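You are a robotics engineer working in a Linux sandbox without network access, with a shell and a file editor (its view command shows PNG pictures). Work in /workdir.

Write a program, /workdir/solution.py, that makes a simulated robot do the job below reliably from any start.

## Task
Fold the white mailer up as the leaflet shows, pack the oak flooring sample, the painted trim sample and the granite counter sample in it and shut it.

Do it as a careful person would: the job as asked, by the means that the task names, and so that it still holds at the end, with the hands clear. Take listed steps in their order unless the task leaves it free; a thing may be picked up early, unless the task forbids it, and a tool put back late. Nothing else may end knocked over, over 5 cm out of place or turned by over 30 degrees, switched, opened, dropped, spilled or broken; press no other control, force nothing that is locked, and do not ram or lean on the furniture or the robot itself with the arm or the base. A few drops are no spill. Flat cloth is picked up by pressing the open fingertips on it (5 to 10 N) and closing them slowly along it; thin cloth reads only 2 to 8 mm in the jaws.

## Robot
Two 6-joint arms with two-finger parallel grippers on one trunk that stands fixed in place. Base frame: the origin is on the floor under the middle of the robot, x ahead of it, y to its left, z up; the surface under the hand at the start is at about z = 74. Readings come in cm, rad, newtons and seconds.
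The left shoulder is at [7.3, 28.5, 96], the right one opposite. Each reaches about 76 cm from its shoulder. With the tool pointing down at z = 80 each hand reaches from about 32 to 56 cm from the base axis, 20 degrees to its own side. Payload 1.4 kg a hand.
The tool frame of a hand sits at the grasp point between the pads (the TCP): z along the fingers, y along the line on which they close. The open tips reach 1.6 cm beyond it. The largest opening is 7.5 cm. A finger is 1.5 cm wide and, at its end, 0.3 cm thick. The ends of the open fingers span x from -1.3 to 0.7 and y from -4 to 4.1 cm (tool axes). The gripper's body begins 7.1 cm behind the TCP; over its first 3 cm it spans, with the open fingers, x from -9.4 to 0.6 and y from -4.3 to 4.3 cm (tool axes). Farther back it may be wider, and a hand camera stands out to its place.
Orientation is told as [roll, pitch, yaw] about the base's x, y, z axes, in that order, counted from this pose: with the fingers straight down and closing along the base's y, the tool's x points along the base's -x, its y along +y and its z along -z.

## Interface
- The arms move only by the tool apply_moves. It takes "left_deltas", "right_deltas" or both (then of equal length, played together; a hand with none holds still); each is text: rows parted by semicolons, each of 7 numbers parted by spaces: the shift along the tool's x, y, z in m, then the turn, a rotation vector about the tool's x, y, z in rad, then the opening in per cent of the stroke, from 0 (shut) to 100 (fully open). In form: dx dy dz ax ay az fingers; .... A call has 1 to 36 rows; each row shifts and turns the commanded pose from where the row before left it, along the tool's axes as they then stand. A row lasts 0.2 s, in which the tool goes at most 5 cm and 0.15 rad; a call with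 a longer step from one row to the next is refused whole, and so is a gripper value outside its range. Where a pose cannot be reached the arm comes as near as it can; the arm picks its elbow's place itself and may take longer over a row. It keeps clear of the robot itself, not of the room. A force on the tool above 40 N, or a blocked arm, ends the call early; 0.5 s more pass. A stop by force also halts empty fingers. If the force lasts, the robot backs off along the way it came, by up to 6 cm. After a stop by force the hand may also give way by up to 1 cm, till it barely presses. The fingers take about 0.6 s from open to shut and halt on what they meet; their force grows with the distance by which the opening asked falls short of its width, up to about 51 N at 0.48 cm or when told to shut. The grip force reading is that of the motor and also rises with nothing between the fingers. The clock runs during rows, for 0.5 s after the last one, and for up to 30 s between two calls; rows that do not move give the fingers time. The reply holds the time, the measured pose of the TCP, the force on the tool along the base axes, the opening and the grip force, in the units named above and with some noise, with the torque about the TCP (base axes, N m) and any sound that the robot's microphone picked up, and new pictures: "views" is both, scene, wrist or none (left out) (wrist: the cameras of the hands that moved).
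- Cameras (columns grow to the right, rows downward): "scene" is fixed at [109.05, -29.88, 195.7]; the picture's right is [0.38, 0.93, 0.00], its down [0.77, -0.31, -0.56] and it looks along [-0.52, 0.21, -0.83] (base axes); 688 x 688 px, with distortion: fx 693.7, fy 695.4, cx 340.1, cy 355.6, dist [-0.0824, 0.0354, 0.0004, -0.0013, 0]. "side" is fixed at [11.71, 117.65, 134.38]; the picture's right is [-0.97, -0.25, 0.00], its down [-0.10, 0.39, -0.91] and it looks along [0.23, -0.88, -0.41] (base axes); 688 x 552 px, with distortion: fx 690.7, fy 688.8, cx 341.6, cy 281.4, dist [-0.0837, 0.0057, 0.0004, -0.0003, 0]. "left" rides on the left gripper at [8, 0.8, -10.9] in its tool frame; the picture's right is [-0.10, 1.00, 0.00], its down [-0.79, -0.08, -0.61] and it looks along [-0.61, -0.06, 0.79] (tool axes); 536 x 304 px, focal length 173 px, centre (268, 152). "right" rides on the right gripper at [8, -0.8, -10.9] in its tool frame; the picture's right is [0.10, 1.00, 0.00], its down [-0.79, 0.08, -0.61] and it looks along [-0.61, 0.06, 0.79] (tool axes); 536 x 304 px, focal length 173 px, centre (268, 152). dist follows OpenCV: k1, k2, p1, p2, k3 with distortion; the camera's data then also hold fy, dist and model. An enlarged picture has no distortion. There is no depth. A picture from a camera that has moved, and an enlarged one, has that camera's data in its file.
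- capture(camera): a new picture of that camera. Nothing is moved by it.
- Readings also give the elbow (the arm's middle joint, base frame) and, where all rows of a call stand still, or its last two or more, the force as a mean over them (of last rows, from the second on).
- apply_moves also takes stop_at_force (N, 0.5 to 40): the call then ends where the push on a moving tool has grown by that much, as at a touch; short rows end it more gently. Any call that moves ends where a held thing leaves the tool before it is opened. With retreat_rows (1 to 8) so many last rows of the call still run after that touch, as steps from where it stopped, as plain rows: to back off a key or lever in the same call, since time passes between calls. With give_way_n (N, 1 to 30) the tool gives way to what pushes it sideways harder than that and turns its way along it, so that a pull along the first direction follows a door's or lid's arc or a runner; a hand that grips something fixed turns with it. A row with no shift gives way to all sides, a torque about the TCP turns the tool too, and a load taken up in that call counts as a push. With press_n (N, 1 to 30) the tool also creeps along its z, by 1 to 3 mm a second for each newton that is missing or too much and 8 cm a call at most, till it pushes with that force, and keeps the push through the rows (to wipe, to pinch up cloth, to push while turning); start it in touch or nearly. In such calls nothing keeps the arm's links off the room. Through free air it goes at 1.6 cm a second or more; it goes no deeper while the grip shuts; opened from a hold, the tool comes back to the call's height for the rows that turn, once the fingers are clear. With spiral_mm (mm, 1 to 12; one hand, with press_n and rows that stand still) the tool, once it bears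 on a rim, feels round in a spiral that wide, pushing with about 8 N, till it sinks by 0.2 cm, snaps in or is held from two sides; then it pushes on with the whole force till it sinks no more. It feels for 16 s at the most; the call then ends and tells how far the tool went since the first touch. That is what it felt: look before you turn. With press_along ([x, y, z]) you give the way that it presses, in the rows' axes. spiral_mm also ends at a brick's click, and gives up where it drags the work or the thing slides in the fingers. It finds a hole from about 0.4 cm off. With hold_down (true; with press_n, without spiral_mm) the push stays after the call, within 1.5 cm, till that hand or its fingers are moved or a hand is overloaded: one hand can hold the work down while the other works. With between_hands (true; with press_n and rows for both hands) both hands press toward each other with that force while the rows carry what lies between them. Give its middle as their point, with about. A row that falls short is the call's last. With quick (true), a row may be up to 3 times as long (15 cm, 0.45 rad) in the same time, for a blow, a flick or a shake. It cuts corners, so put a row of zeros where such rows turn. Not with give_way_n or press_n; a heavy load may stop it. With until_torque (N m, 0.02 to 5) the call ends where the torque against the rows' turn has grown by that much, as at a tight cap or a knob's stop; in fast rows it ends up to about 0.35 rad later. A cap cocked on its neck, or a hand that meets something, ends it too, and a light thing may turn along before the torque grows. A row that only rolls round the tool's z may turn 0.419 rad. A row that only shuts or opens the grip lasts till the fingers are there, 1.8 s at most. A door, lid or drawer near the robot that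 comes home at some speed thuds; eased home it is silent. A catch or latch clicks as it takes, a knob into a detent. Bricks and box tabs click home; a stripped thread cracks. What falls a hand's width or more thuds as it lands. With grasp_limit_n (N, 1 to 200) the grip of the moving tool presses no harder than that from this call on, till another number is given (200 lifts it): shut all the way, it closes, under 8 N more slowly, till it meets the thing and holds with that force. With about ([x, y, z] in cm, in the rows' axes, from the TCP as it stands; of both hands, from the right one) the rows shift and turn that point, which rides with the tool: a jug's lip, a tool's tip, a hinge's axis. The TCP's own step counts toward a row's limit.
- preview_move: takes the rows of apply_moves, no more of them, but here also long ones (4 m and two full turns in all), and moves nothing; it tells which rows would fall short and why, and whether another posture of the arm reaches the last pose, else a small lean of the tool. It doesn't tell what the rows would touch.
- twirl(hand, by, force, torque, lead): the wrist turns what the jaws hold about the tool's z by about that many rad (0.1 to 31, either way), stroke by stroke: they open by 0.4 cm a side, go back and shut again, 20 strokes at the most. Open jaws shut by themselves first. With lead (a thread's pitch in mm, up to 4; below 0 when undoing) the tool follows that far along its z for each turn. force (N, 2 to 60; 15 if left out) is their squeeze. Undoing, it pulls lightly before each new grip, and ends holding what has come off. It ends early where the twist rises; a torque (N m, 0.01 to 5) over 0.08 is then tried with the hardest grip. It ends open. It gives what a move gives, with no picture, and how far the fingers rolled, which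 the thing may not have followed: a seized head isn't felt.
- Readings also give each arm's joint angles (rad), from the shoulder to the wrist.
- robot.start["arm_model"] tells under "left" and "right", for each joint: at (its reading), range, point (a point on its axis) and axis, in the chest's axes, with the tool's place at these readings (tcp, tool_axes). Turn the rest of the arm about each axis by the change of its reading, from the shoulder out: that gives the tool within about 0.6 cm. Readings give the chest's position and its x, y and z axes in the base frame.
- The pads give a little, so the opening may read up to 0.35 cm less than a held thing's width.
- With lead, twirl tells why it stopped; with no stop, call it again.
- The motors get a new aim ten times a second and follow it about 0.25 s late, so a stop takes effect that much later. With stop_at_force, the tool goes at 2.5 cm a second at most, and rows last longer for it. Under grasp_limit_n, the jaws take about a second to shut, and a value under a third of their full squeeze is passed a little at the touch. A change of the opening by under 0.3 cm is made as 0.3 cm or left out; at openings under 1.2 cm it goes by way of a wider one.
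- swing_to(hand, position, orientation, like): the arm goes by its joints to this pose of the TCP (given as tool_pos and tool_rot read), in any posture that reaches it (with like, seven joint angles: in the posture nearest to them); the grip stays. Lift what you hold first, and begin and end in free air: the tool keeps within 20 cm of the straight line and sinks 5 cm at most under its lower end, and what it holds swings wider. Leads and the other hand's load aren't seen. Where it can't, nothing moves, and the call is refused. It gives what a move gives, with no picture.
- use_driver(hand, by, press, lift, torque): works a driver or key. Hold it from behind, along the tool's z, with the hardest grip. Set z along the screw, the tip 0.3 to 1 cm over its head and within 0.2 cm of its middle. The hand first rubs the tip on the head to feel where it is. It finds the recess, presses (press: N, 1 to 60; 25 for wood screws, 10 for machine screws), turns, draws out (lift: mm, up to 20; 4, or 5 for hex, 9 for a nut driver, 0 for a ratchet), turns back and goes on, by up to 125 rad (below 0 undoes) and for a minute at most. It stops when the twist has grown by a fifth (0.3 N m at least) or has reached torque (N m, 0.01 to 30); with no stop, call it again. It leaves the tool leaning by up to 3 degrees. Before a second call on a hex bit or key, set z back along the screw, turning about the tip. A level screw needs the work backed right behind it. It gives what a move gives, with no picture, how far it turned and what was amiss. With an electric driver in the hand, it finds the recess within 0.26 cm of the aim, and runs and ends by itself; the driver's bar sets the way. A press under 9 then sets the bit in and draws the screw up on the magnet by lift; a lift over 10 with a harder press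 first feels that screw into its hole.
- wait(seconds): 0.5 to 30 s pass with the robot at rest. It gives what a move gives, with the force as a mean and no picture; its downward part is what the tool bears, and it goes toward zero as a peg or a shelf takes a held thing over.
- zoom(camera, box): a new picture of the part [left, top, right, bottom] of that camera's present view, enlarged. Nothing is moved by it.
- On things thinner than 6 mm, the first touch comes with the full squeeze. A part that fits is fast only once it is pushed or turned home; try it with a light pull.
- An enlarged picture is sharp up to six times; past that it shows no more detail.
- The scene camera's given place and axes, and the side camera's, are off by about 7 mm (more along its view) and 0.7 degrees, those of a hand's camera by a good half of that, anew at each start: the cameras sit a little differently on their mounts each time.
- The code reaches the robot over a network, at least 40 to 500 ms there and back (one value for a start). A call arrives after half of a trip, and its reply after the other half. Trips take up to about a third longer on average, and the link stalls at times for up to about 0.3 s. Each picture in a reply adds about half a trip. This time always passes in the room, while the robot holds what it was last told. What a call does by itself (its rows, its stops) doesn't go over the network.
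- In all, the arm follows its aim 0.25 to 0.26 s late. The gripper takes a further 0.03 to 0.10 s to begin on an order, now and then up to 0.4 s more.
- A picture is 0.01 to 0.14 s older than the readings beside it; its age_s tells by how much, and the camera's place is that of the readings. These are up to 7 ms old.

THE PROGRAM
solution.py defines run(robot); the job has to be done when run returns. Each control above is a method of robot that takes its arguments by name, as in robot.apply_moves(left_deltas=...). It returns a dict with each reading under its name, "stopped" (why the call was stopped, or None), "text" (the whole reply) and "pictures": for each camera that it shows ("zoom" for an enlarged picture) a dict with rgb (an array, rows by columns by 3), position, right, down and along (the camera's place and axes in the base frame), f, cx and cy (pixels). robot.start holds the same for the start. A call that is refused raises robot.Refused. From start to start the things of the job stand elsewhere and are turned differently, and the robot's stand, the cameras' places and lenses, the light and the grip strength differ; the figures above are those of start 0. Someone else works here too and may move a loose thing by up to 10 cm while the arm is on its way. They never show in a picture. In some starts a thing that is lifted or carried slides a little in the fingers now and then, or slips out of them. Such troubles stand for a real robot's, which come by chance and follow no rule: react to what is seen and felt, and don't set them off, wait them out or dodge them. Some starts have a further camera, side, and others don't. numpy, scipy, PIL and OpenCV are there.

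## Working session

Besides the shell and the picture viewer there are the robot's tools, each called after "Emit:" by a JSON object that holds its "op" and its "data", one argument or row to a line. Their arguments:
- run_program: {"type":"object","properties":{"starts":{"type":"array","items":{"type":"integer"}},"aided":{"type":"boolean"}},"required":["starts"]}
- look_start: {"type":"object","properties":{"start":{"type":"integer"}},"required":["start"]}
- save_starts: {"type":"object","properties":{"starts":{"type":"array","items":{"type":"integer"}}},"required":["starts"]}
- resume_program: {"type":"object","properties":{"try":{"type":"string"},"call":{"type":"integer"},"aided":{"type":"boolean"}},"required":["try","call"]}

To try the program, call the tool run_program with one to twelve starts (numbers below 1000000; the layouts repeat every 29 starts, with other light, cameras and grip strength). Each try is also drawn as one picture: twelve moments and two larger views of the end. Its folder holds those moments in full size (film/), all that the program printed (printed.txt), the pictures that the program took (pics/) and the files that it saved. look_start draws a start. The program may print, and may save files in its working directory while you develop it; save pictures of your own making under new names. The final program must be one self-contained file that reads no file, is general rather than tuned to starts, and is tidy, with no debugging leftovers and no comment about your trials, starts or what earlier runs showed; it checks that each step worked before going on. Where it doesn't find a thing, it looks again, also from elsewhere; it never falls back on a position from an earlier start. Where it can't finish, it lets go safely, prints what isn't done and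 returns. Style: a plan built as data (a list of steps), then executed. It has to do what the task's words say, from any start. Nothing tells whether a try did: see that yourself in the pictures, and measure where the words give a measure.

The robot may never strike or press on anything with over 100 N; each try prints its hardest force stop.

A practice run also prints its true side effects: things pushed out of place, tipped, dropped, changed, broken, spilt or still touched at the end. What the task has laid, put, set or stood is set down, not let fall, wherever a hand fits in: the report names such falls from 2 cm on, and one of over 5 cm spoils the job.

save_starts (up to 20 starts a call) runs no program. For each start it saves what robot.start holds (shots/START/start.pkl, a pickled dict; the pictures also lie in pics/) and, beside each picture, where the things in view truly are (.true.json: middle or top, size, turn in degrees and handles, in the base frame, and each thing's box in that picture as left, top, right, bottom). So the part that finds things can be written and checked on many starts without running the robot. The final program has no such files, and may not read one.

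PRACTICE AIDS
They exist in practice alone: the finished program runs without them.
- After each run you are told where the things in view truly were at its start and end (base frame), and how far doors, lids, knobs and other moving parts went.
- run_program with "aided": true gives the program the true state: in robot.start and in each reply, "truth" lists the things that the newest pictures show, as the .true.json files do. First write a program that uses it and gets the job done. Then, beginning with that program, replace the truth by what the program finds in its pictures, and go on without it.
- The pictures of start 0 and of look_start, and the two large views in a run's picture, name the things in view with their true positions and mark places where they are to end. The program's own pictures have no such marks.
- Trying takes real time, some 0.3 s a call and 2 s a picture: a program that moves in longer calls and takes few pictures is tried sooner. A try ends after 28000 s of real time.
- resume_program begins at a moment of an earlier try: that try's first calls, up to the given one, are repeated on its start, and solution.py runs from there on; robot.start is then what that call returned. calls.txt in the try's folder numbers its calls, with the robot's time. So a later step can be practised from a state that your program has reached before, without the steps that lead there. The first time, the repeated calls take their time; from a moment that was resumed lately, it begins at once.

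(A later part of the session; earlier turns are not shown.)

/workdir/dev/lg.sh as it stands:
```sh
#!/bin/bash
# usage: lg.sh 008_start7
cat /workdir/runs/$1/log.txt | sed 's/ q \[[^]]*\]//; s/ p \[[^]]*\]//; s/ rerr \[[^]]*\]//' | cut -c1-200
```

Emit:
{"op": "run_program", "data": {
  "starts": [7,24,25,3,10],
  "aided": true
}}

```text
start 7: the program ran to its end; ended at 41 s after 29 calls; force stops 0; side effects: sample box is still touched; picture: runs/009_start7/film.png
truly, at the start (base frame, cm): white mailer middle [36.2, -7.3, 74.1], turned -95.0 degrees; oak flooring sample middle [52.5, 18.7, 74.8], turned -169.0 degrees; white mailer inside top [36.6, -7.4, 74.3], turned -95.0 degrees; painted trim sample middle [49.7, -33.7, 74.8], turned -134.0 degrees; granite counter sample middle [33.1, -37.6, 74.8], turned 133.0 degrees; white mailer left front ear middle [28.5, 4.8, 74.1], turned to -0.0 degrees (shut 90.0, open 0.0); white mailer front wall middle [27.3, -6.5, 74.1], turned to 0.0 degrees (shut 90.0, open 0.0); white mailer left outer wall middle [37.4, 5.5, 74.1], turned to -0.0 degrees (shut 90.0, open 0.0); white mailer right inner wall middle [34.3, -27.9, 74.1], turned to 0.0 degrees (shut 90.0, open 0.0); white mailer left wall top middle [37.8, 9.4, 74.1], turned to 0.0 degrees (shut 90.0, open 0.0); white mailer right wall top middle [34.6, -24.0, 74.1], turned to 0.0 degrees (shut 90.0, open 0.0); white mailer right outer wall middle [35.0, -20.2, 74.1], turned to -0.0 degrees (shut 90.0, open 0.0); white mailer left inner wall middle [38.2, 13.2, 74.1], turned to 0.0 degrees (shut 90.0, open 0.0); white mailer right back ear middle [43.9, -19.5, 74.1], turned to 0.0 degrees (shut 90.0, open 0.0); white mailer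 right front ear middle [26.4, -17.8, 74.1], turned to -0.0 degrees (shut 90.0, open 0.0); white mailer left back ear middle [46.1, 3.2, 74.1], turned to 0.0 degrees (shut 90.0, open 0.0)
truly, at the end (base frame, cm): white mailer middle [36.2, -7.3, 74.1], turned -95.0 degrees; oak flooring sample middle [52.5, 18.7, 74.8], turned -169.0 degrees; white mailer inside top [36.6, -7.3, 74.3], turned -95.0 degrees; painted trim sample middle [49.7, -33.7, 74.8], turned -134.0 degrees; granite counter sample middle [33.1, -37.6, 74.8], turned 133.0 degrees; white mailer right outer wall middle [35.0, -20.1, 74.1], turned to 0.0 degrees (shut 90.0, open 0.0); white mailer right front ear middle [26.4, -17.8, 74.1], turned to 0.0 degrees (shut 90.0, open 0.0); white mailer left back ear middle [45.8, 0.3, 76.5], turned to 102.5 degrees (shut 90.0, open 0.0); white mailer right back ear middle [43.9, -19.5, 74.2], turned to 0.0 degrees (shut 90.0, open 0.0); white mailer right wall top middle [34.6, -24.0, 74.2], turned to -0.0 degrees (shut 90.0, open 0.0); white mailer front wall middle [27.4, -6.4, 74.1], turned to 0.0 degrees (shut 90.0, open 0.0); white mailer back wall middle [45.2, -8.1, 74.1], turned to -0.0 degrees (shut 90.0, open 0.0); white mailer left outer wall middle [37.5, 5.6, 74.1], turned to -0.0 degrees (shut 90.0, open 0.0); white mailer left wall top middle [37.9, 9.4, 74.2], turned to -0.0 degrees (shut 90.0, open 0.0); white mailer right inner wall middle [34.3, -27.8, 74.2], turned to -0.0 degrees (shut 90.0, open 0.0); white mailer left lid wing middle [54.9, 1.8, 74.2], turned to 0.0 degrees (shut 90.0, open 0.0)
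truly, parts that move: white mailer left front ear turns from 90 (shut) to 0 (open) degrees: -0 at the start, -0 to -0 on the way, -0 at the end; white mailer front wall turns from 90 (shut) to 0 (open) degrees: 0 at the start, 0 to 0 on the way, 0 at the end; white mailer left outer wall turns from 90 (shut) to 0 (open) degrees: -0 at the start, -0 to -0 on the way, -0 at the end; white mailer right inner wall turns from 90 (shut) to 0 (open) degrees: 0 at the start, 0 to 0 on the way, -0 at the end; white mailer left wall top turns from 90 (shut) to 0 (open) degrees: 0 at the start, 0 to 0 on the way, -0 at the end; white mailer right wall top turns from 90 (shut) to 0 (open) degrees: 0 at the start, 0 to 0 on the way, -0 at the end; white mailer right outer wall turns from 90 (shut) to 0 (open) degrees: -0 at the start, -0 to -0 on the way, 0 at the end; white mailer left inner wall turns from 90 (shut) to 0 (open) degrees: 0 at the start, 0 to 0 on the way, -0 at the end

start 24: the program ran to its end; ended at 41 s after 24 calls; force stops 0; side effects: sample box is still touched; picture: runs/009_start24/film.png
truly, at the start (base frame, cm): white mailer middle [41.0, 3.7, 74.1], turned -91.0 degrees; oak flooring sample middle [59.3, 35.6, 74.8], turned -178.0 degrees; white mailer inside top [41.4, 3.7, 74.3], turned -91.0 degrees; painted trim sample middle [62.5, -27.6, 74.8], turned 48.0 degrees; granite counter sample middle [37.4, -31.6, 74.8], turned -91.0 degrees; white mailer right front ear middle [32.0, -7.5, 74.1], turned to -0.0 degrees (shut 90.0, open 0.0); white mailer right wall top middle [40.7, -13.0, 74.1], turned to 0.0 degrees (shut 90.0, open 0.0); white mailer right inner wall middle [40.7, -16.9, 74.1], turned to 0.0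 degrees (shut 90.0, open 0.0); white mailer right outer wall middle [40.8, -9.2, 74.1], turned to -0.0 degrees (shut 90.0, open 0.0); white mailer front wall middle [32.0, 3.9, 74.1], turned to 0.0 degrees (shut 90.0, open 0.0); white mailer left front ear middle [32.3, 15.3, 74.1], turned to -0.0 degrees (shut 90.0, open 0.0); white mailer right back ear middle [49.6, -7.8, 74.1], turned to 0.0 degrees (shut 90.0, open 0.0); white mailer left outer wall middle [41.1, 16.6, 74.1], turned to -0.0 degrees (shut 90.0, open 0.0); white mailer left wall top middle [41.2, 20.5, 74.1], turned to 0.0 degrees (shut 90.0, open 0.0); white mailer left inner wall middle [41.2, 24.3, 74.1], turned to 0.0 degrees (shut 90.0, open 0.0); white mailer back wall middle [49.9, 3.6, 74.1], turned to -0.0 degrees (shut 90.0, open 0.0)
truly, at the end (base frame, cm): white mailer middle [43.0, 3.1, 74.1], turned -80.0 degrees; oak flooring sample middle [59.3, 35.6, 74.8], turned -178.0 degrees; white mailer inside top [43.4, 3.2, 74.3], turned -80.0 degrees; painted trim sample middle [62.5, -27.6, 74.8], turned 48.0 degrees; granite counter sample middle [37.4, -31.6, 74.8], turned -91.0 degrees; white mailer left outer wall middle [40.9, 15.8, 74.1], turned to 0.0 degrees (shut 90.0, open 0.0); white mailer left back ear middle [49.8, 15.8, 74.2], turned to 0.0 degrees (shut 90.0, open 0.0); white mailer left wall top middle [40.3, 19.7, 74.2], turned to 0.0 degrees (shut 90.0, open 0.0); white mailer back wall middle [51.9, 4.6, 74.1], turned to 0.0 degrees (shut 90.0, open 0.0); white mailer left front ear middle [32.5, 12.9, 74.2], turned to 0.0 degrees (shut 90.0, open 0.0); white mailer left inner wall middle [39.6, 23.4, 74.2], turned to -0.0 degrees (shut 90.0, open 0.0); white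 mailer front wall middle [34.2, 1.6, 74.2], turned to 0.5 degrees (shut 90.0, open 0.0); white mailer left lid wing middle [58.7, 16.7, 74.2], turned to 0.0 degrees (shut 90.0, open 0.0); white mailer right front ear middle [36.2, -9.6, 74.2], turned to 0.0 degrees (shut 90.0, open 0.0); white mailer lid middle [60.5, 6.0, 74.1], turned to -0.0 degrees (shut 90.0, open 0.0); white mailer right back ear middle [53.6, -6.7, 74.2], turned to 0.0 degrees (shut 90.0, open 0.0)
truly, parts that move: white mailer right front ear turns from 90 (shut) to 0 (open) degrees: -0 at the start, -0 to -0 on the way, 0 at the end; white mailer right wall top turns from 90 (shut) to 0 (open) degrees: 0 at the start, 0 to 0 on the way, -0 at the end; white mailer right inner wall turns from 90 (shut) to 0 (open) degrees: 0 at the start, 0 to 0 on the way, 0 at the end; white mailer right outer wall turns from 90 (shut) to 0 (open) degrees: -0 at the start, -0 to -0 on the way, 0 at the end; white mailer front wall turns from 90 (shut) to 0 (open) degrees: 0 at the start, 0 to 0.5 on the way, 0.5 at the end; white mailer left front ear turns from 90 (shut) to 0 (open) degrees: -0 at the start, -0 to -0 on the way, 0 at the end; white mailer right back ear turns from 90 (shut) to 0 (open) degrees: 0 at the start, 0 to 0 on the way, 0 at the end; white mailer left outer wall turns from 90 (shut) to 0 (open) degrees: -0 at the start, -0 to -0 on the way, 0 at the end

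start 25: the program ran to its end; ended at 39 s after 28 calls; force stops 0; side effects: sample box is still touched; picture: runs/009_start25/film.png
truly, at the start (base frame, cm): white mailer middle [39.4, 3.9, 74.1], turned -99.0 degrees; oak flooring sample middle [41.2, 39.4, 74.8], turned 143.0 degrees; white mailer inside top [39.8, 3.9, 74.3], turned -99.0 degrees; painted trim sample middle [52.7, -32.2, 74.8], turned 8.0 degrees; granite counter sample middle [55.7, -18.2, 74.8], turned 105.0 degrees; white mailer left front ear middle [32.4, 16.5, 74.1], turned to -0.0 degrees (shut 90.0, open 0.0); white mailer front wall middle [30.6, 5.2, 74.1], turned to 0.0 degrees (shut 90.0, open 0.0); white mailer left outer wall middle [41.3, 16.7, 74.1], turned to -0.0 degrees (shut 90.0, open 0.0); white mailer left wall top middle [41.9, 20.5, 74.1], turned to 0.0 degrees (shut 90.0, open 0.0); white mailer left inner wall middle [42.5, 24.3, 74.1], turned to 0.0 degrees (shut 90.0, open 0.0); white mailer right front ear middle [29.0, -6.0, 74.1], turned to -0.0 degrees (shut 90.0, open 0.0); white mailer left back ear middle [49.8, 13.9, 74.1], turned to 0.0 degrees (shut 90.0, open 0.0); white mailer back wall middle [48.3, 2.6, 74.1], turned to -0.0 degrees (shut 90.0, open 0.0); white mailer right outer wall middle [37.5, -8.8, 74.1], turned to -0.0 degrees (shut 90.0, open 0.0); white mailer right wall top middle [36.9, -12.7, 74.1], turned to 0.0 degrees (shut 90.0, open 0.0); white mailer right back ear middle [46.4, -8.7, 74.1], turned to 0.0 degrees (shut 90.0, open 0.0)
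truly, at the end (base frame, cm): white mailer middle [39.5, 4.0, 74.1], turned -99.0 degrees; oak flooring sample middle [41.2, 39.4, 74.8], turned 143.0 degrees; white mailer inside top [39.9, 4.0, 74.3], turned -99.0 degrees; painted trim sample middle [52.7, -32.2, 74.8], turned 8.0 degrees; granite counter sample middle [55.7, -18.2, 74.8], turned 105.0 degrees; white mailer left inner wall middle [42.0, 20.8, 77.8], turned to 82.1 degrees (shut 90.0, open 0.0); white mailer right outer wall middle [37.6, -8.7, 74.2], turned to 0.0 degrees (shut 90.0, open 0.0); white mailer back wall middle [48.4, 2.7, 74.1], turned to 0.0 degrees (shut 90.0, open 0.0); white mailer front wall middle [30.7, 5.3, 74.2], turned to 0.0 degrees (shut 90.0, open 0.0); white mailer left wall top middle [42.0, 20.6, 74.2], turned to 10.0 degrees (shut 90.0, open 0.0); white mailer right back ear middle [46.5, -8.6, 74.2], turned to 0.0 degrees (shut 90.0, open 0.0); white mailer right front ear middle [29.1, -5.9, 74.2], turned to 0.0 degrees (shut 90.0, open 0.0); white mailer left outer wall middle [41.4, 16.8, 74.1], turned to -0.0 degrees (shut 90.0, open 0.0); white mailer right wall top middle [37.0, -12.6, 74.2], turned to -0.0 degrees (shut 90.0, open 0.0); white mailer left back ear middle [49.9, 14.0, 74.2], turned to 0.0 degrees (shut 90.0, open 0.0); white mailer left front ear middle [32.5, 16.6, 74.2], turned to 0.0 degrees (shut 90.0, open 0.0)
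truly, parts that move: white mailer left front ear turns from 90 (shut) to 0 (open) degrees: -0 at the start, -0 to -0 on the way, 0 at the end; white mailer front wall turns from 90 (shut) to 0 (open) degrees: 0 at the start, 0 to 0 on the way, 0 at the end; white mailer left outer wall turns from 90 (shut) to 0 (open) degrees: -0 at the start, -0 to 3.8 on the way, -0 at the end; white mailer left wall top turns from 90 (shut) to 0 (open) degrees: 0 at the start, 0 to 25.9 on the way, 10 at the end; white mailer left inner wall turns from 90 (shut) to 0 (open) degrees: 0 at the start, 0 to 154.1 on the way, 82.1 at the end; white mailer right front ear turns from 90 (shut) to 0 (open) degrees: -0 at the start, -0 to -0 on the way, 0 at the end; white mailer left back ear turns from 90 (shut) to 0 (open) degrees: 0 at the start, 0 to 0 on the way, 0 at the end; white mailer back wall turns from 90 (shut) to 0 (open) degrees: -0 at the start, -0 to -0 on the way, 0 at the end

start 3: the program ran to its end; ended at 32 s after 113 calls; force stops 0; side effects: none; picture: runs/009_start3/film.png
truly, at the start (base frame, cm): white mailer middle [29.7, 3.5, 74.1], turned -92.0 degrees; oak flooring sample middle [41.1, 31.3, 74.8], turned -123.0 degrees; white mailer inside top [30.1, 3.4, 74.3], turned -92.0 degrees; painted trim sample middle [37.7, -40.0, 74.8], turned -87.0 degrees; granite counter sample middle [48.5, -20.7, 74.8], turned 174.0 degrees; white mailer right inner wall middle [28.8, -17.1, 74.1], turned to 0.0 degrees (shut 90.0, open 0.0); white mailer right wall top middle [29.0, -13.3, 74.1], turned to 0.0 degrees (shut 90.0, open 0.0); white mailer right back ear middle [38.0, -8.3, 74.1], turned to 0.0 degrees (shut 90.0, open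 0.0); white mailer right outer wall middle [29.2, -9.4, 74.1], turned to -0.0 degrees (shut 90.0, open 0.0); white mailer left outer wall middle [30.2, 16.4, 74.1], turned to -0.0 degrees (shut 90.0, open 0.0); white mailer left back ear middle [39.0, 14.5, 74.1], turned to 0.0 degrees (shut 90.0, open 0.0); white mailer left wall top middle [30.4, 20.2, 74.1], turned to 0.0 degrees (shut 90.0, open 0.0); white mailer right lid wing middle [46.9, -8.1, 74.1], turned to 0.0 degrees (shut 90.0, open 0.0); white mailer left front ear middle [21.4, 15.2, 74.1], turned to -0.0 degrees (shut 90.0, open 0.0); white mailer back wall middle [38.6, 3.1, 74.1], turned to -0.0 degrees (shut 90.0, open 0.0); white mailer left inner wall middle [30.5, 24.1, 74.1], turned to 0.0 degrees (shut 90.0, open 0.0)
truly, at the end (base frame, cm): white mailer middle [29.7, 3.5, 74.1], turned -92.0 degrees; oak flooring sample middle [41.1, 31.3, 74.8], turned -123.0 degrees; white mailer inside top [30.1, 3.4, 74.3], turned -92.0 degrees; painted trim sample middle [37.7, -40.0, 74.8], turned -87.0 degrees; granite counter sample middle [48.5, -20.7, 74.8], turned 174.0 degrees; white mailer back wall middle [38.6, 3.1, 74.1], turned to -0.0 degrees (shut 90.0, open 0.0); white mailer right inner wall middle [28.8, -17.1, 74.1], turned to 0.0 degrees (shut 90.0, open 0.0); white mailer right wall top middle [29.0, -13.3, 74.1], turned to 0.0 degrees (shut 90.0, open 0.0); white mailer left back ear middle [39.0, 14.5, 74.1], turned to 0.0 degrees (shut 90.0, open 0.0); white mailer left outer wall middle [30.2, 16.4, 74.1], turned to -0.0 degrees (shut 90.0, open 0.0); white mailer right outer wall middle [29.2, -9.4, 74.1], turned to -0.0 degrees (shut 90.0, open 0.0); white mailer lid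 middle [47.4, 2.7, 74.1], turned to -0.0 degrees (shut 90.0, open 0.0); white mailer right back ear middle [38.0, -8.3, 74.1], turned to 0.0 degrees (shut 90.0, open 0.0); white mailer front wall middle [20.8, 3.8, 74.1], turned to 0.0 degrees (shut 90.0, open 0.0); white mailer left wall top middle [30.4, 20.2, 74.1], turned to 0.0 degrees (shut 90.0, open 0.0); white mailer left lid wing middle [47.8, 13.5, 74.1], turned to 0.0 degrees (shut 90.0, open 0.0)
truly, parts that move: white mailer right inner wall turns from 90 (shut) to 0 (open) degrees: 0 at the start, 0 to 0 on the way, 0 at the end; white mailer right wall top turns from 90 (shut) to 0 (open) degrees: 0 at the start, 0 to 0 on the way, 0 at the end; white mailer right back ear turns from 90 (shut) to 0 (open) degrees: 0 at the start, 0 to 0 on the way, 0 at the end; white mailer right outer wall turns from 90 (shut) to 0 (open) degrees: -0 at the start, -0 to -0 on the way, -0 at the end; white mailer left outer wall turns from 90 (shut) to 0 (open) degrees: -0 at the start, -0 to -0 on the way, -0 at the end; white mailer left back ear turns from 90 (shut) to 0 (open) degrees: 0 at the start, 0 to 0 on the way, 0 at the end; white mailer left wall top turns from 90 (shut) to 0 (open) degrees: 0 at the start, 0 to 0 on the way, 0 at the end; white mailer right lid wing turns from 90 (shut) to 0 (open) degrees: 0 at the start, 0 to 0 on the way, 0 at the end

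start 10: the program ran to its end; ended at 44 s after 35 calls; force stops 0; side effects: none; picture: runs/009_start10/film.png
truly, at the start (base frame, cm): white mailer middle [38.4, -13.7, 74.1], turned -88.0 degrees; oak flooring sample middle [52.5, 15.6, 74.8], turned -79.0 degrees; white mailer inside top [38.8, -13.7, 74.3], turned -88.0 degrees; painted trim sample middle [54.6, -34.8, 74.8], turned -42.0 degrees; granite counter sample middle [47.5, -46.1, 74.8], turned 2.0 degrees; white mailer left front ear middle [29.3, -2.6, 74.1], turned to -0.0 degrees (shut 90.0, open 0.0); white mailer right inner wall middle [39.0, -34.3, 74.1], turned to 0.0 degrees (shut 90.0, open 0.0); white mailer right wall top middle [38.9, -30.5, 74.1], turned to 0.0 degrees (shut 90.0, open 0.0); white mailer right front ear middle [30.0, -25.3, 74.1], turned to -0.0 degrees (shut 90.0, open 0.0); white mailer left wall top middle [37.9, 3.1, 74.1], turned to 0.0 degrees (shut 90.0, open 0.0); white mailer right outer wall middle [38.8, -26.6, 74.1], turned to -0.0 degrees (shut 90.0, open 0.0); white mailer left outer wall middle [38.0, -0.8, 74.1], turned to -0.0 degrees (shut 90.0, open 0.0); white mailer left inner wall middle [37.8, 6.9, 74.1], turned to 0.0 degrees (shut 90.0, open 0.0); white mailer front wall middle [29.5, -14.0, 74.1], turned to 0.0 degrees (shut 90.0, open 0.0); white mailer right back ear middle [47.6, -24.8, 74.1], turned to 0.0 degrees (shut 90.0, open 0.0); white mailer left back ear middle [46.9, -2.0, 74.1], turned to 0.0 degrees (shut 90.0, open 0.0)
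truly, at the end (base frame, cm): white mailer middle [38.4, -13.7, 74.2], turned -88.0 degrees; oak flooring sample middle [52.5, 15.6, 74.8], turned -79.0 degrees; white mailer inside top [38.8, -13.7, 74.3], turned -88.0 degrees; painted trim sample middle [54.6, -34.8, 74.8], turned -42.0 degrees; granite counter sample middle [47.5, -46.1, 74.8], turned 2.0 degrees; white mailer right inner wall middle [39.0, -34.3, 74.1], turned to 0.0 degrees (shut 90.0, open 0.0); white mailer right front ear middle [29.9, -25.4, 74.2], turned to 0.0 degrees (shut 90.0, open 0.0); white mailer right wall top middle [38.9, -30.5, 74.1], turned to 0.0 degrees (shut 90.0, open 0.0); white mailer right outer wall middle [38.8, -26.6, 74.1], turned to -0.0 degrees (shut 90.0, open 0.0); white mailer right back ear middle [47.6, -24.8, 74.1], turned to 0.0 degrees (shut 90.0, open 0.0); white mailer front wall middle [29.5, -14.0, 74.1], turned to -0.0 degrees (shut 90.0, open 0.0); white mailer back wall middle [47.4, -13.4, 74.1], turned to -0.0 degrees (shut 90.0, open 0.0); white mailer right lid wing middle [56.4, -24.0, 74.2], turned to 0.0 degrees (shut 90.0, open 0.0); white mailer left inner wall middle [37.7, 6.9, 74.2], turned to 0.0 degrees (shut 90.0, open 0.0); white mailer left front ear middle [29.2, -2.6, 74.1], turned to -0.0 degrees (shut 90.0, open 0.0); white mailer left wall top middle [37.9, 3.1, 74.2], turned to 0.0 degrees (shut 90.0, open 0.0)
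truly, parts that move: white mailer left front ear turns from 90 (shut) to 0 (open) degrees: -0 at the start, -0 to -0 on the way, -0 at the end; white mailer right inner wall turns from 90 (shut) to 0 (open) degrees: 0 at the start, 0 to 0 on the way, 0 at the end; white mailer right wall top turns from 90 (shut) to 0 (open) degrees: 0 at the start, 0 to 0 on the way, 0 at the end; white mailer right front ear turns from 90 (shut) to 0 (open) degrees: -0 at the start, -0 to -0 on the way, 0 at the end; white mailer left wall top turns from 90 (shut) to 0 (open) degrees: 0 at the start, 0 to 0 on the way, 0 at the end; white mailer right outer wall turns from 90 (shut) to 0 (open) degrees: -0 at the start, -0 to -0 on the way, -0 at the end; white mailer left outer wall turns from 90 (shut) to 0 (open) degrees: -0 at the start, -0 to -0 on the way, 0 at the end; white mailer left inner wall turns from 90 (shut) to 0 (open) degrees: 0 at the start, 0 to 0 on the way, 0 at the end
```

```bash
cd /workdir; for s in 7 24 25; do echo $s; dev/lg.sh 009_start$s | grep -E 'ANG|!!'; done; dev/lg.sh 009_start3 | head -30;  dev/lg.sh 009_start10
```

```text
7
  ANG 0 lifted [36.2, -7.3, 74.1] -95.0 0 {'Lback ear': 70}
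  ANG 1 rel [36.2, -7.3, 74.1] -95.0 0 {'Lback ear': 33}
  ANG 2 at 125 [36.2, -7.3, 74.1] -95.0 0 {'Lback ear': 118}
  ANG 3 back 30 [36.2, -7.3, 74.1] -95.0 0 {'Lback ear': 59}
  ANG 4 at 155 [36.2, -7.3, 74.1] -95.0 0 {'Lback ear': 154}
  ANG 5 back 40 [36.2, -7.3, 74.1] -95.0 0 {'Lback ear': 78}
  ANG 6 at 195 [36.2, -7.3, 74.1] -95.0 0 {'Lback ear': 172}
  ANG 7 back 50 [36.2, -7.3, 74.1] -95.0 0 {'Lback ear': 92}
  ANG 8 at 195 [36.2, -7.3, 74.1] -95.0 0 {'Lback ear': 172}
  ANG 9 back 50 [36.2, -7.3, 74.1] -95.0 0 {'Lback ear': 103}
  ANG 10 free [36.2, -7.3, 74.1] -95.0 0 {'Lback ear': 102}
24
  ANG 0 lifted [43.0, 3.1, 74.1] -80.0 0 {}
  ANG 1 rel [43.0, 3.1, 74.1] -80.0 0 {}
  ANG 2 at 100 [43.0, 3.1, 74.1] -80.0 0 {}
  ANG 3 back 20 [43.0, 3.1, 74.1] -80.0 0 {}
  ANG 4 at 140 [43.0, 3.1, 74.1] -80.0 0 {}
  ANG 5 back 35 [43.0, 3.1, 74.1] -80.0 0 {}
  ANG 6 at 190 [43.0, 3.1, 74.1] -80.0 0 {}
  ANG 7 back 50 [43.0, 3.1, 74.1] -80.0 0 {}
  ANG 8 free [43.0, 3.1, 74.1] -80.0 0 {}
25
  ANG 0 lifted [39.5, 4.0, 74.1] -99.0 0 {'Linner': 49, 'Lwall top': 14}
  ANG 1 rel [39.5, 4.0, 74.1] -99.0 0 {'Linner': 21, 'Lwall top': 1}
  ANG 2 at 140 [39.5, 4.0, 74.1] -99.0 0 {'Linner': 127, 'Louter': 4, 'Lwall top': 13}
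  ANG 3 back 30 [39.5, 4.0, 74.1] -99.0 0 {'Linner': 64, 'Lwall top': 3}
  ANG 4 at 190 [39.5, 4.0, 74.1] -99.0 0 {'Linner': 154, 'Lwall top': 26}
  ANG 5 back 40 [39.5, 4.0, 74.1] -99.0 0 {'Linner': 82, 'Lwall top': 10}
  ANG 6 free [39.5, 4.0, 74.1] -99.0 0 {'Linner': 82, 'Lwall top': 10}
  ANG 7 at 60 [39.5, 4.0, 74.1] -99.0 0 {'Linner': 107, 'Louter': 4, 'Lwall top': 12}
  ANG 8 back 12 [39.5, 4.0, 74.1] -99.0 0 {'Linner': 89, 'Lwall top': 10}
  ANG 9 free [39.5, 4.0, 74.1] -99.0 0 {'Linner': 82, 'Lwall top': 10}
right hand would fall short: row 9, 10, 11, 12, 13, 14, 15, 16, 17, 18, 19, 20, 21, 22, 23, 24, 25, 26, 27, 28, 29, 30, 31, 32, 33, 34, 35, 36 (row 9: the arm would meet the robot's body; short by 0.9
every row is in reach
!! left  row 11 (row 11: joint 4 at its end (1 is at the shoulder); short by 0.9 cm and 0.0 rad)
!! left  row 2 (row 2: joint 4 at its end (1 is at the shoulder); short by 1.0 cm and 0.0 rad)
!! left  row 3 (row 3: the arm can't take that pose from this posture; short by 1.5 cm and 0.052 rad)
```

```bash
cd /workdir; ls; ls dev runs; cat dev/base.py; cat dev/kin.py
```

```text
dev
geo0.py
pics
rect0.py
runs
shots
solution.py
start0
REAL SIM IS SLOW: ~8 s real per sim s + ~4.5 min overhead per run. log to log.txt not print (reply echoes prints). dev/last.sh shows log+montage (pics/m.png)
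Friction-lift of flat flap edge w/ fingertip works up to ~20deg w/ 4-8N preload (lateral arm stiffness ~2.7N/cm, deadband .5cm), then slips; crease elastic at <=8deg, k~0.8 Ncm/deg per 10.5cm. Holding with 12N slid at ~9N push.
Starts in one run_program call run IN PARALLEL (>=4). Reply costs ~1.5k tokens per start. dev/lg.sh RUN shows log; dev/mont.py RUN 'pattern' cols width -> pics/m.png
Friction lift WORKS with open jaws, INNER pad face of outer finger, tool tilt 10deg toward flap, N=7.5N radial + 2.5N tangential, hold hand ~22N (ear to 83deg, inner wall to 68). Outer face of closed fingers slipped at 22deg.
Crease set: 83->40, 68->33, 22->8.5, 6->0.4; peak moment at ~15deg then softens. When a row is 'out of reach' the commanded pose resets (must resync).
Run 009: ear set: 70->33,118->59,154->78,172->92 (1s), 172 held +5s ->103 (CREEP). inner wall 154/top 26 -> 82/10 (inner yields first, top little). Over-bend by pushing with closed tip along arc r=3.6..5 works.
Single-point hold: blank PIVOTS if push line misses the hold point (start 24).
data: runs/009_start3/prev.pkl (previews), runs/009_start10/pics.pkl (hand cam pics), runs/009_*/log.pkl (cmd vs readings)
dev:
base.py
fitk.py
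kin.py
lg.sh
mont.py
rectall.py

runs:
003_start0
004_start0
005_start7
006_start7
007_start7
008_start14
008_start24
008_start3
008_start7
009_start10
009_start24
009_start25
009_start3
009_start7
import numpy as np, cv2, json, pickle
from scipy.spatial.transform import Rotation as Rot
R0=np.diag([-1.,1,-1])
def rot_of(rpy): return Rot.from_euler('xyz',rpy).as_matrix()@R0
def rv(v): return Rot.from_rotvec(v).as_matrix()
def logr(R): return Rot.from_matrix(R).as_rotvec()
class Bot:
    def __init__(s,robot):
        s.r=robot; s.last=robot.start
        s.cmd={h:s.pose(h) for h in('left','right')}
        s.grip={h:100. for h in('left','right')}
        s.log=[]
    def pose(s,h): return np.array(s.last[h+'_tool_pos'],float),rot_of(s.last[h+'_tool_rot'])
    def rows(s,h,path):
        p,R=s.cmd[h]; out=[]
        for q,Q,g in path:
            out.append(' '.join('%.5f'%x for x in (*(R.T@(q-p)/100),*logr(R.T@Q)))+' %.1f'%g); p,R=q,Q
        return ';'.join(out)
    def line(s,h,p,R=None,g=None,v=3.,w=0.14,start=None):
        p0,Q=start or s.cmd[h]; R=Q if R is None else R; g=s.grip[h] if g is None else g
        p=np.array(p,float); d=logr(Q.T@R); n=int(max(1,np.ceil(np.linalg.norm(p-p0)/v),np.ceil(np.linalg.norm(d)/w)))
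        return [(p0+(p-p0)*k/n,Q@rv(d*k/n),g) for k in range(1,n+1)]
    def play(s,paths,**kw):
        n=max(map(len,paths.values()))
        paths={h:p+[p[-1]]*(n-len(p)) for h,p in paths.items()}
        for i in range(0,n,36):
            a={h+'_deltas':s.rows(h,p[i:i+36]) for h,p in paths.items()}
            k=dict(kw)
            if i+36<n: k.pop('views',None)
            s.last=s.r.apply_moves(**a,**k)
            for h,p in paths.items():
                e=p[i:i+36][-1]; s.cmd[h]=e[:2]; s.grip[h]=e[2]
            if s.last['stopped']: break
        return s.last
    def go(s,h,p,R=None,g=None,v=3.,**kw): return s.play({h:s.line(h,p,R,g,v)},**kw)
    def show(s,h,tag=''):
        p,R=s.pose(h); c,C=s.cmd[h]; L=s.last
        ex={k:v for k,v in L.items() if 'reach' in k or 'sound' in k or 'hear' in k}
        print(tag,h,'t',L['t'],'p',p,'err',np.round(p-c,2),'rerr',np.round(np.degrees(logr(R@C.T)),1),'F',L[h+'_force'],'w',L[h+'_gripper_width'],'q',L[h+'_joint angles'],L['stopped'] or '',ex or '')
def project(cam,P):
    P=np.asarray(P,float)-cam['position']; z=P@cam['along']; x=P@cam['right']/z; y=P@cam['down']/z
    if 'dist' in cam:
        k1,k2,p1,p2,k3=cam['dist']; r=x*x+y*y; d=1+k1*r+k2*r*r+k3*r**3
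        x,y=x*d+2*p1*x*y+p2*(r+2*x*x),y*d+p1*(r+2*y*y)+2*p2*x*y
    return np.stack([x*cam['f']+cam['cx'],y*cam.get('fy',cam['f'])+cam['cy']],-1)
def zoom_at(robot,name,P,rad):
    cam=robot.start['pictures'][name]; u,v=project(cam,P); r=rad*cam['f']/np.linalg.norm(np.array(P)-cam['position'])
    H,W=cam['rgb'].shape[:2]
    return robot.zoom(camera=name,box=[int(max(0,u-r)),int(max(0,v-r*H/W)),int(min(W,u+r)),int(min(H,v+r*H/W))])
def Rz(a): return rv([0,0,a])
def frame(z,y):
    z=np.array(z,float); z/=np.linalg.norm(z); y=np.array(y,float); y-=z*(y@z); y/=np.linalg.norm(y)
    return np.column_stack([np.cross(y,z),y,z])
class Box:
    def __init__(s,b): s.b=b; s.T={}; s.upd(b.last)
    def upd(s,r):
        for t in r.get('truth') or []: s.T[t['name']]=t
        m=s.T['white mailer']; s.c=np.array([*m['centre'][:2],74.]); s.R=Rz(np.radians(m['yaw']+90))
    def w(s,p): return s.c+s.R@np.array(p,float)
    def loc(s,p): return s.R.T@(np.array(p,float)-s.c)
    def ang(s,tag='',r=None):
        r=r or s.b.last; T={t['name']:t for t in r.get('truth') or []}
        m=T.get('white mailer',{})
        print('  ANG',tag,m.get('centre'),m.get('yaw'),m.get('tilt'),{n[13:].replace('left ','L').replace('right ','R').replace(' wall',''):round(t['now']) for n,t in sorted(T.items()) if 'now' in t and 'mailer' in n and abs(t['now'])>.5})
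TIP=np.array([-.3,0,1.6])
def tipgo(b,B,h,p,R,g=None,v=3.,tip=TIP,**kw):
    Rw=B.R@R; return b.go(h,B.w(p)-Rw@tip,Rw,g,v,**kw)
def tipof(b,B,h,tip=TIP):
    p,R=b.pose(h); return np.round(B.loc(p+R@tip),2)
np.set_printoptions(suppress=True,precision=2)
import builtins
_logf=open('log.txt','w')
def print(*a): builtins.print(*a,file=_logf,flush=True)
class Snap:
    def __init__(s,robot,B): s.r=robot; s.B=B; s.n=0
    def __call__(s,tag,P=(0,8,3),rad=18,cam='side'):
        r=zoom_at(s.r,cam,s.B.w(P),rad); s.B.ang('%d %s'%(s.n,tag),r); cv2.imwrite('s%02d.png'%s.n,r['pictures']['zoom']['rgb'][...,::-1]); s.n+=1; return r
def path(b,B,h,pts,R,tip,g=None,v=.5,**kw):
    out=[]; st=None; Rw=B.R@R
    for p in pts:
        out+=b.line(h,B.w(p)-Rw@tip,Rw,g,v,start=st); st=out[-1][:2]
    return b.play({h:out},**kw)
_play=Bot.play
def play2(s,paths,**kw):
    r=_play(s,paths,**kw); s.log.append(({h:(p.copy(),R.copy()) for h,(p,R) in s.cmd.items()},{k:v for k,v in r.items() if k!='pictures'}))
    pickle.dump(s.log,open('log.pkl','wb'))
    for k,v in r.items():
        if 'reach' in k: print('!!',k[:5],v); s.cmd[k.split()[0]]=s.pose(k.split()[0])
    return r
Bot.play=play2
import numpy as np
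UP=np.array([0.,0.,1.])
class Kin:
    """Joints: azimuth, shoulder, elbow, wrist pitch, wrist yaw, roll (right-arm signs for both arms)."""
    L1,L2,BEND,L3,TOOL=26.4,25.224,0.2402,7.41,np.array([4.43,0.,16.61])
    def __init__(s,side):
        s.side=side; s.base=np.array([6.,30.*side,96.])
        s.lo=np.array([-2.58,-1.535,.035,-1.535,-1.535,-2.059]); s.hi=np.array([2.58,2.059,3.054,1.535,1.535,2.059])
    def of_reading(s,q):
        m=-s.side; return np.array([m*q[0],q[1],q[3],q[4],m*(q[5]-np.pi/2),m*q[6]])
    def chain(s,q):
        e=np.array([np.cos(q[0]),np.sin(q[0]),0]); n=np.array([-e[1],e[0],0])
        d=lambda a:np.sin(a)*e+np.cos(a)*UP
        p2=s.base+2*e; p3=p2+s.L1*d(q[1]); p4=p3+s.L2*d(q[1]+q[2]-s.BEND); f=q[1]+q[2]+q[3]; w=p4+s.L3*d(f); a5=d(f+np.pi/2)
        z=np.cos(q[4])*d(f)+np.sin(q[4])*np.cross(a5,d(f)); x=np.cos(q[5])*a5+np.sin(q[5])*np.cross(z,a5)
        R=np.column_stack([x,np.cross(z,x),z])
        return w+R@s.TOOL,R,np.array([s.base,p2,p3,p4,w,w]),np.array([UP,n,n,n,a5,z])
    def fk(s,q): return s.chain(q)[:2]
    def jac(s,q,point):
        _,_,P,A=s.chain(q); return np.vstack([np.cross(A,point-P).T,A.T])
    def ik(s,p,R):
        w=p-R@s.TOOL-s.base; az=np.arctan2(w[1],w[0]); e=np.array([np.cos(az),np.sin(az),0]); n=np.array([-e[1],e[0],0]); z=R[:,2]
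        q5=-np.arcsin(np.clip(z@n,-1,1)); f=np.arctan2(z@e,z[2])%(2*np.pi); a5=np.cos(f)*e-np.sin(f)*UP
        q6=np.arctan2(R[:,0]@np.cross(z,a5),R[:,0]@a5)
        r=w@e-2-s.L3*np.sin(f); h=w[2]-s.L3*np.cos(f); D=np.hypot(r,h)
        c=(D*D-s.L1**2-s.L2**2)/(2*s.L1*s.L2); b=np.arccos(np.clip(c,-1,1))
        q2=np.arctan2(r,h)-np.arctan2(s.L2*np.sin(b),s.L1+s.L2*np.cos(b)); q3=b+s.BEND
        q=np.array([az,q2,q3,f-q2-q3,q5,q6])
        return q,min((q-s.lo).min(),(s.hi-q).min(),(s.L1+s.L2-D)/10)
```

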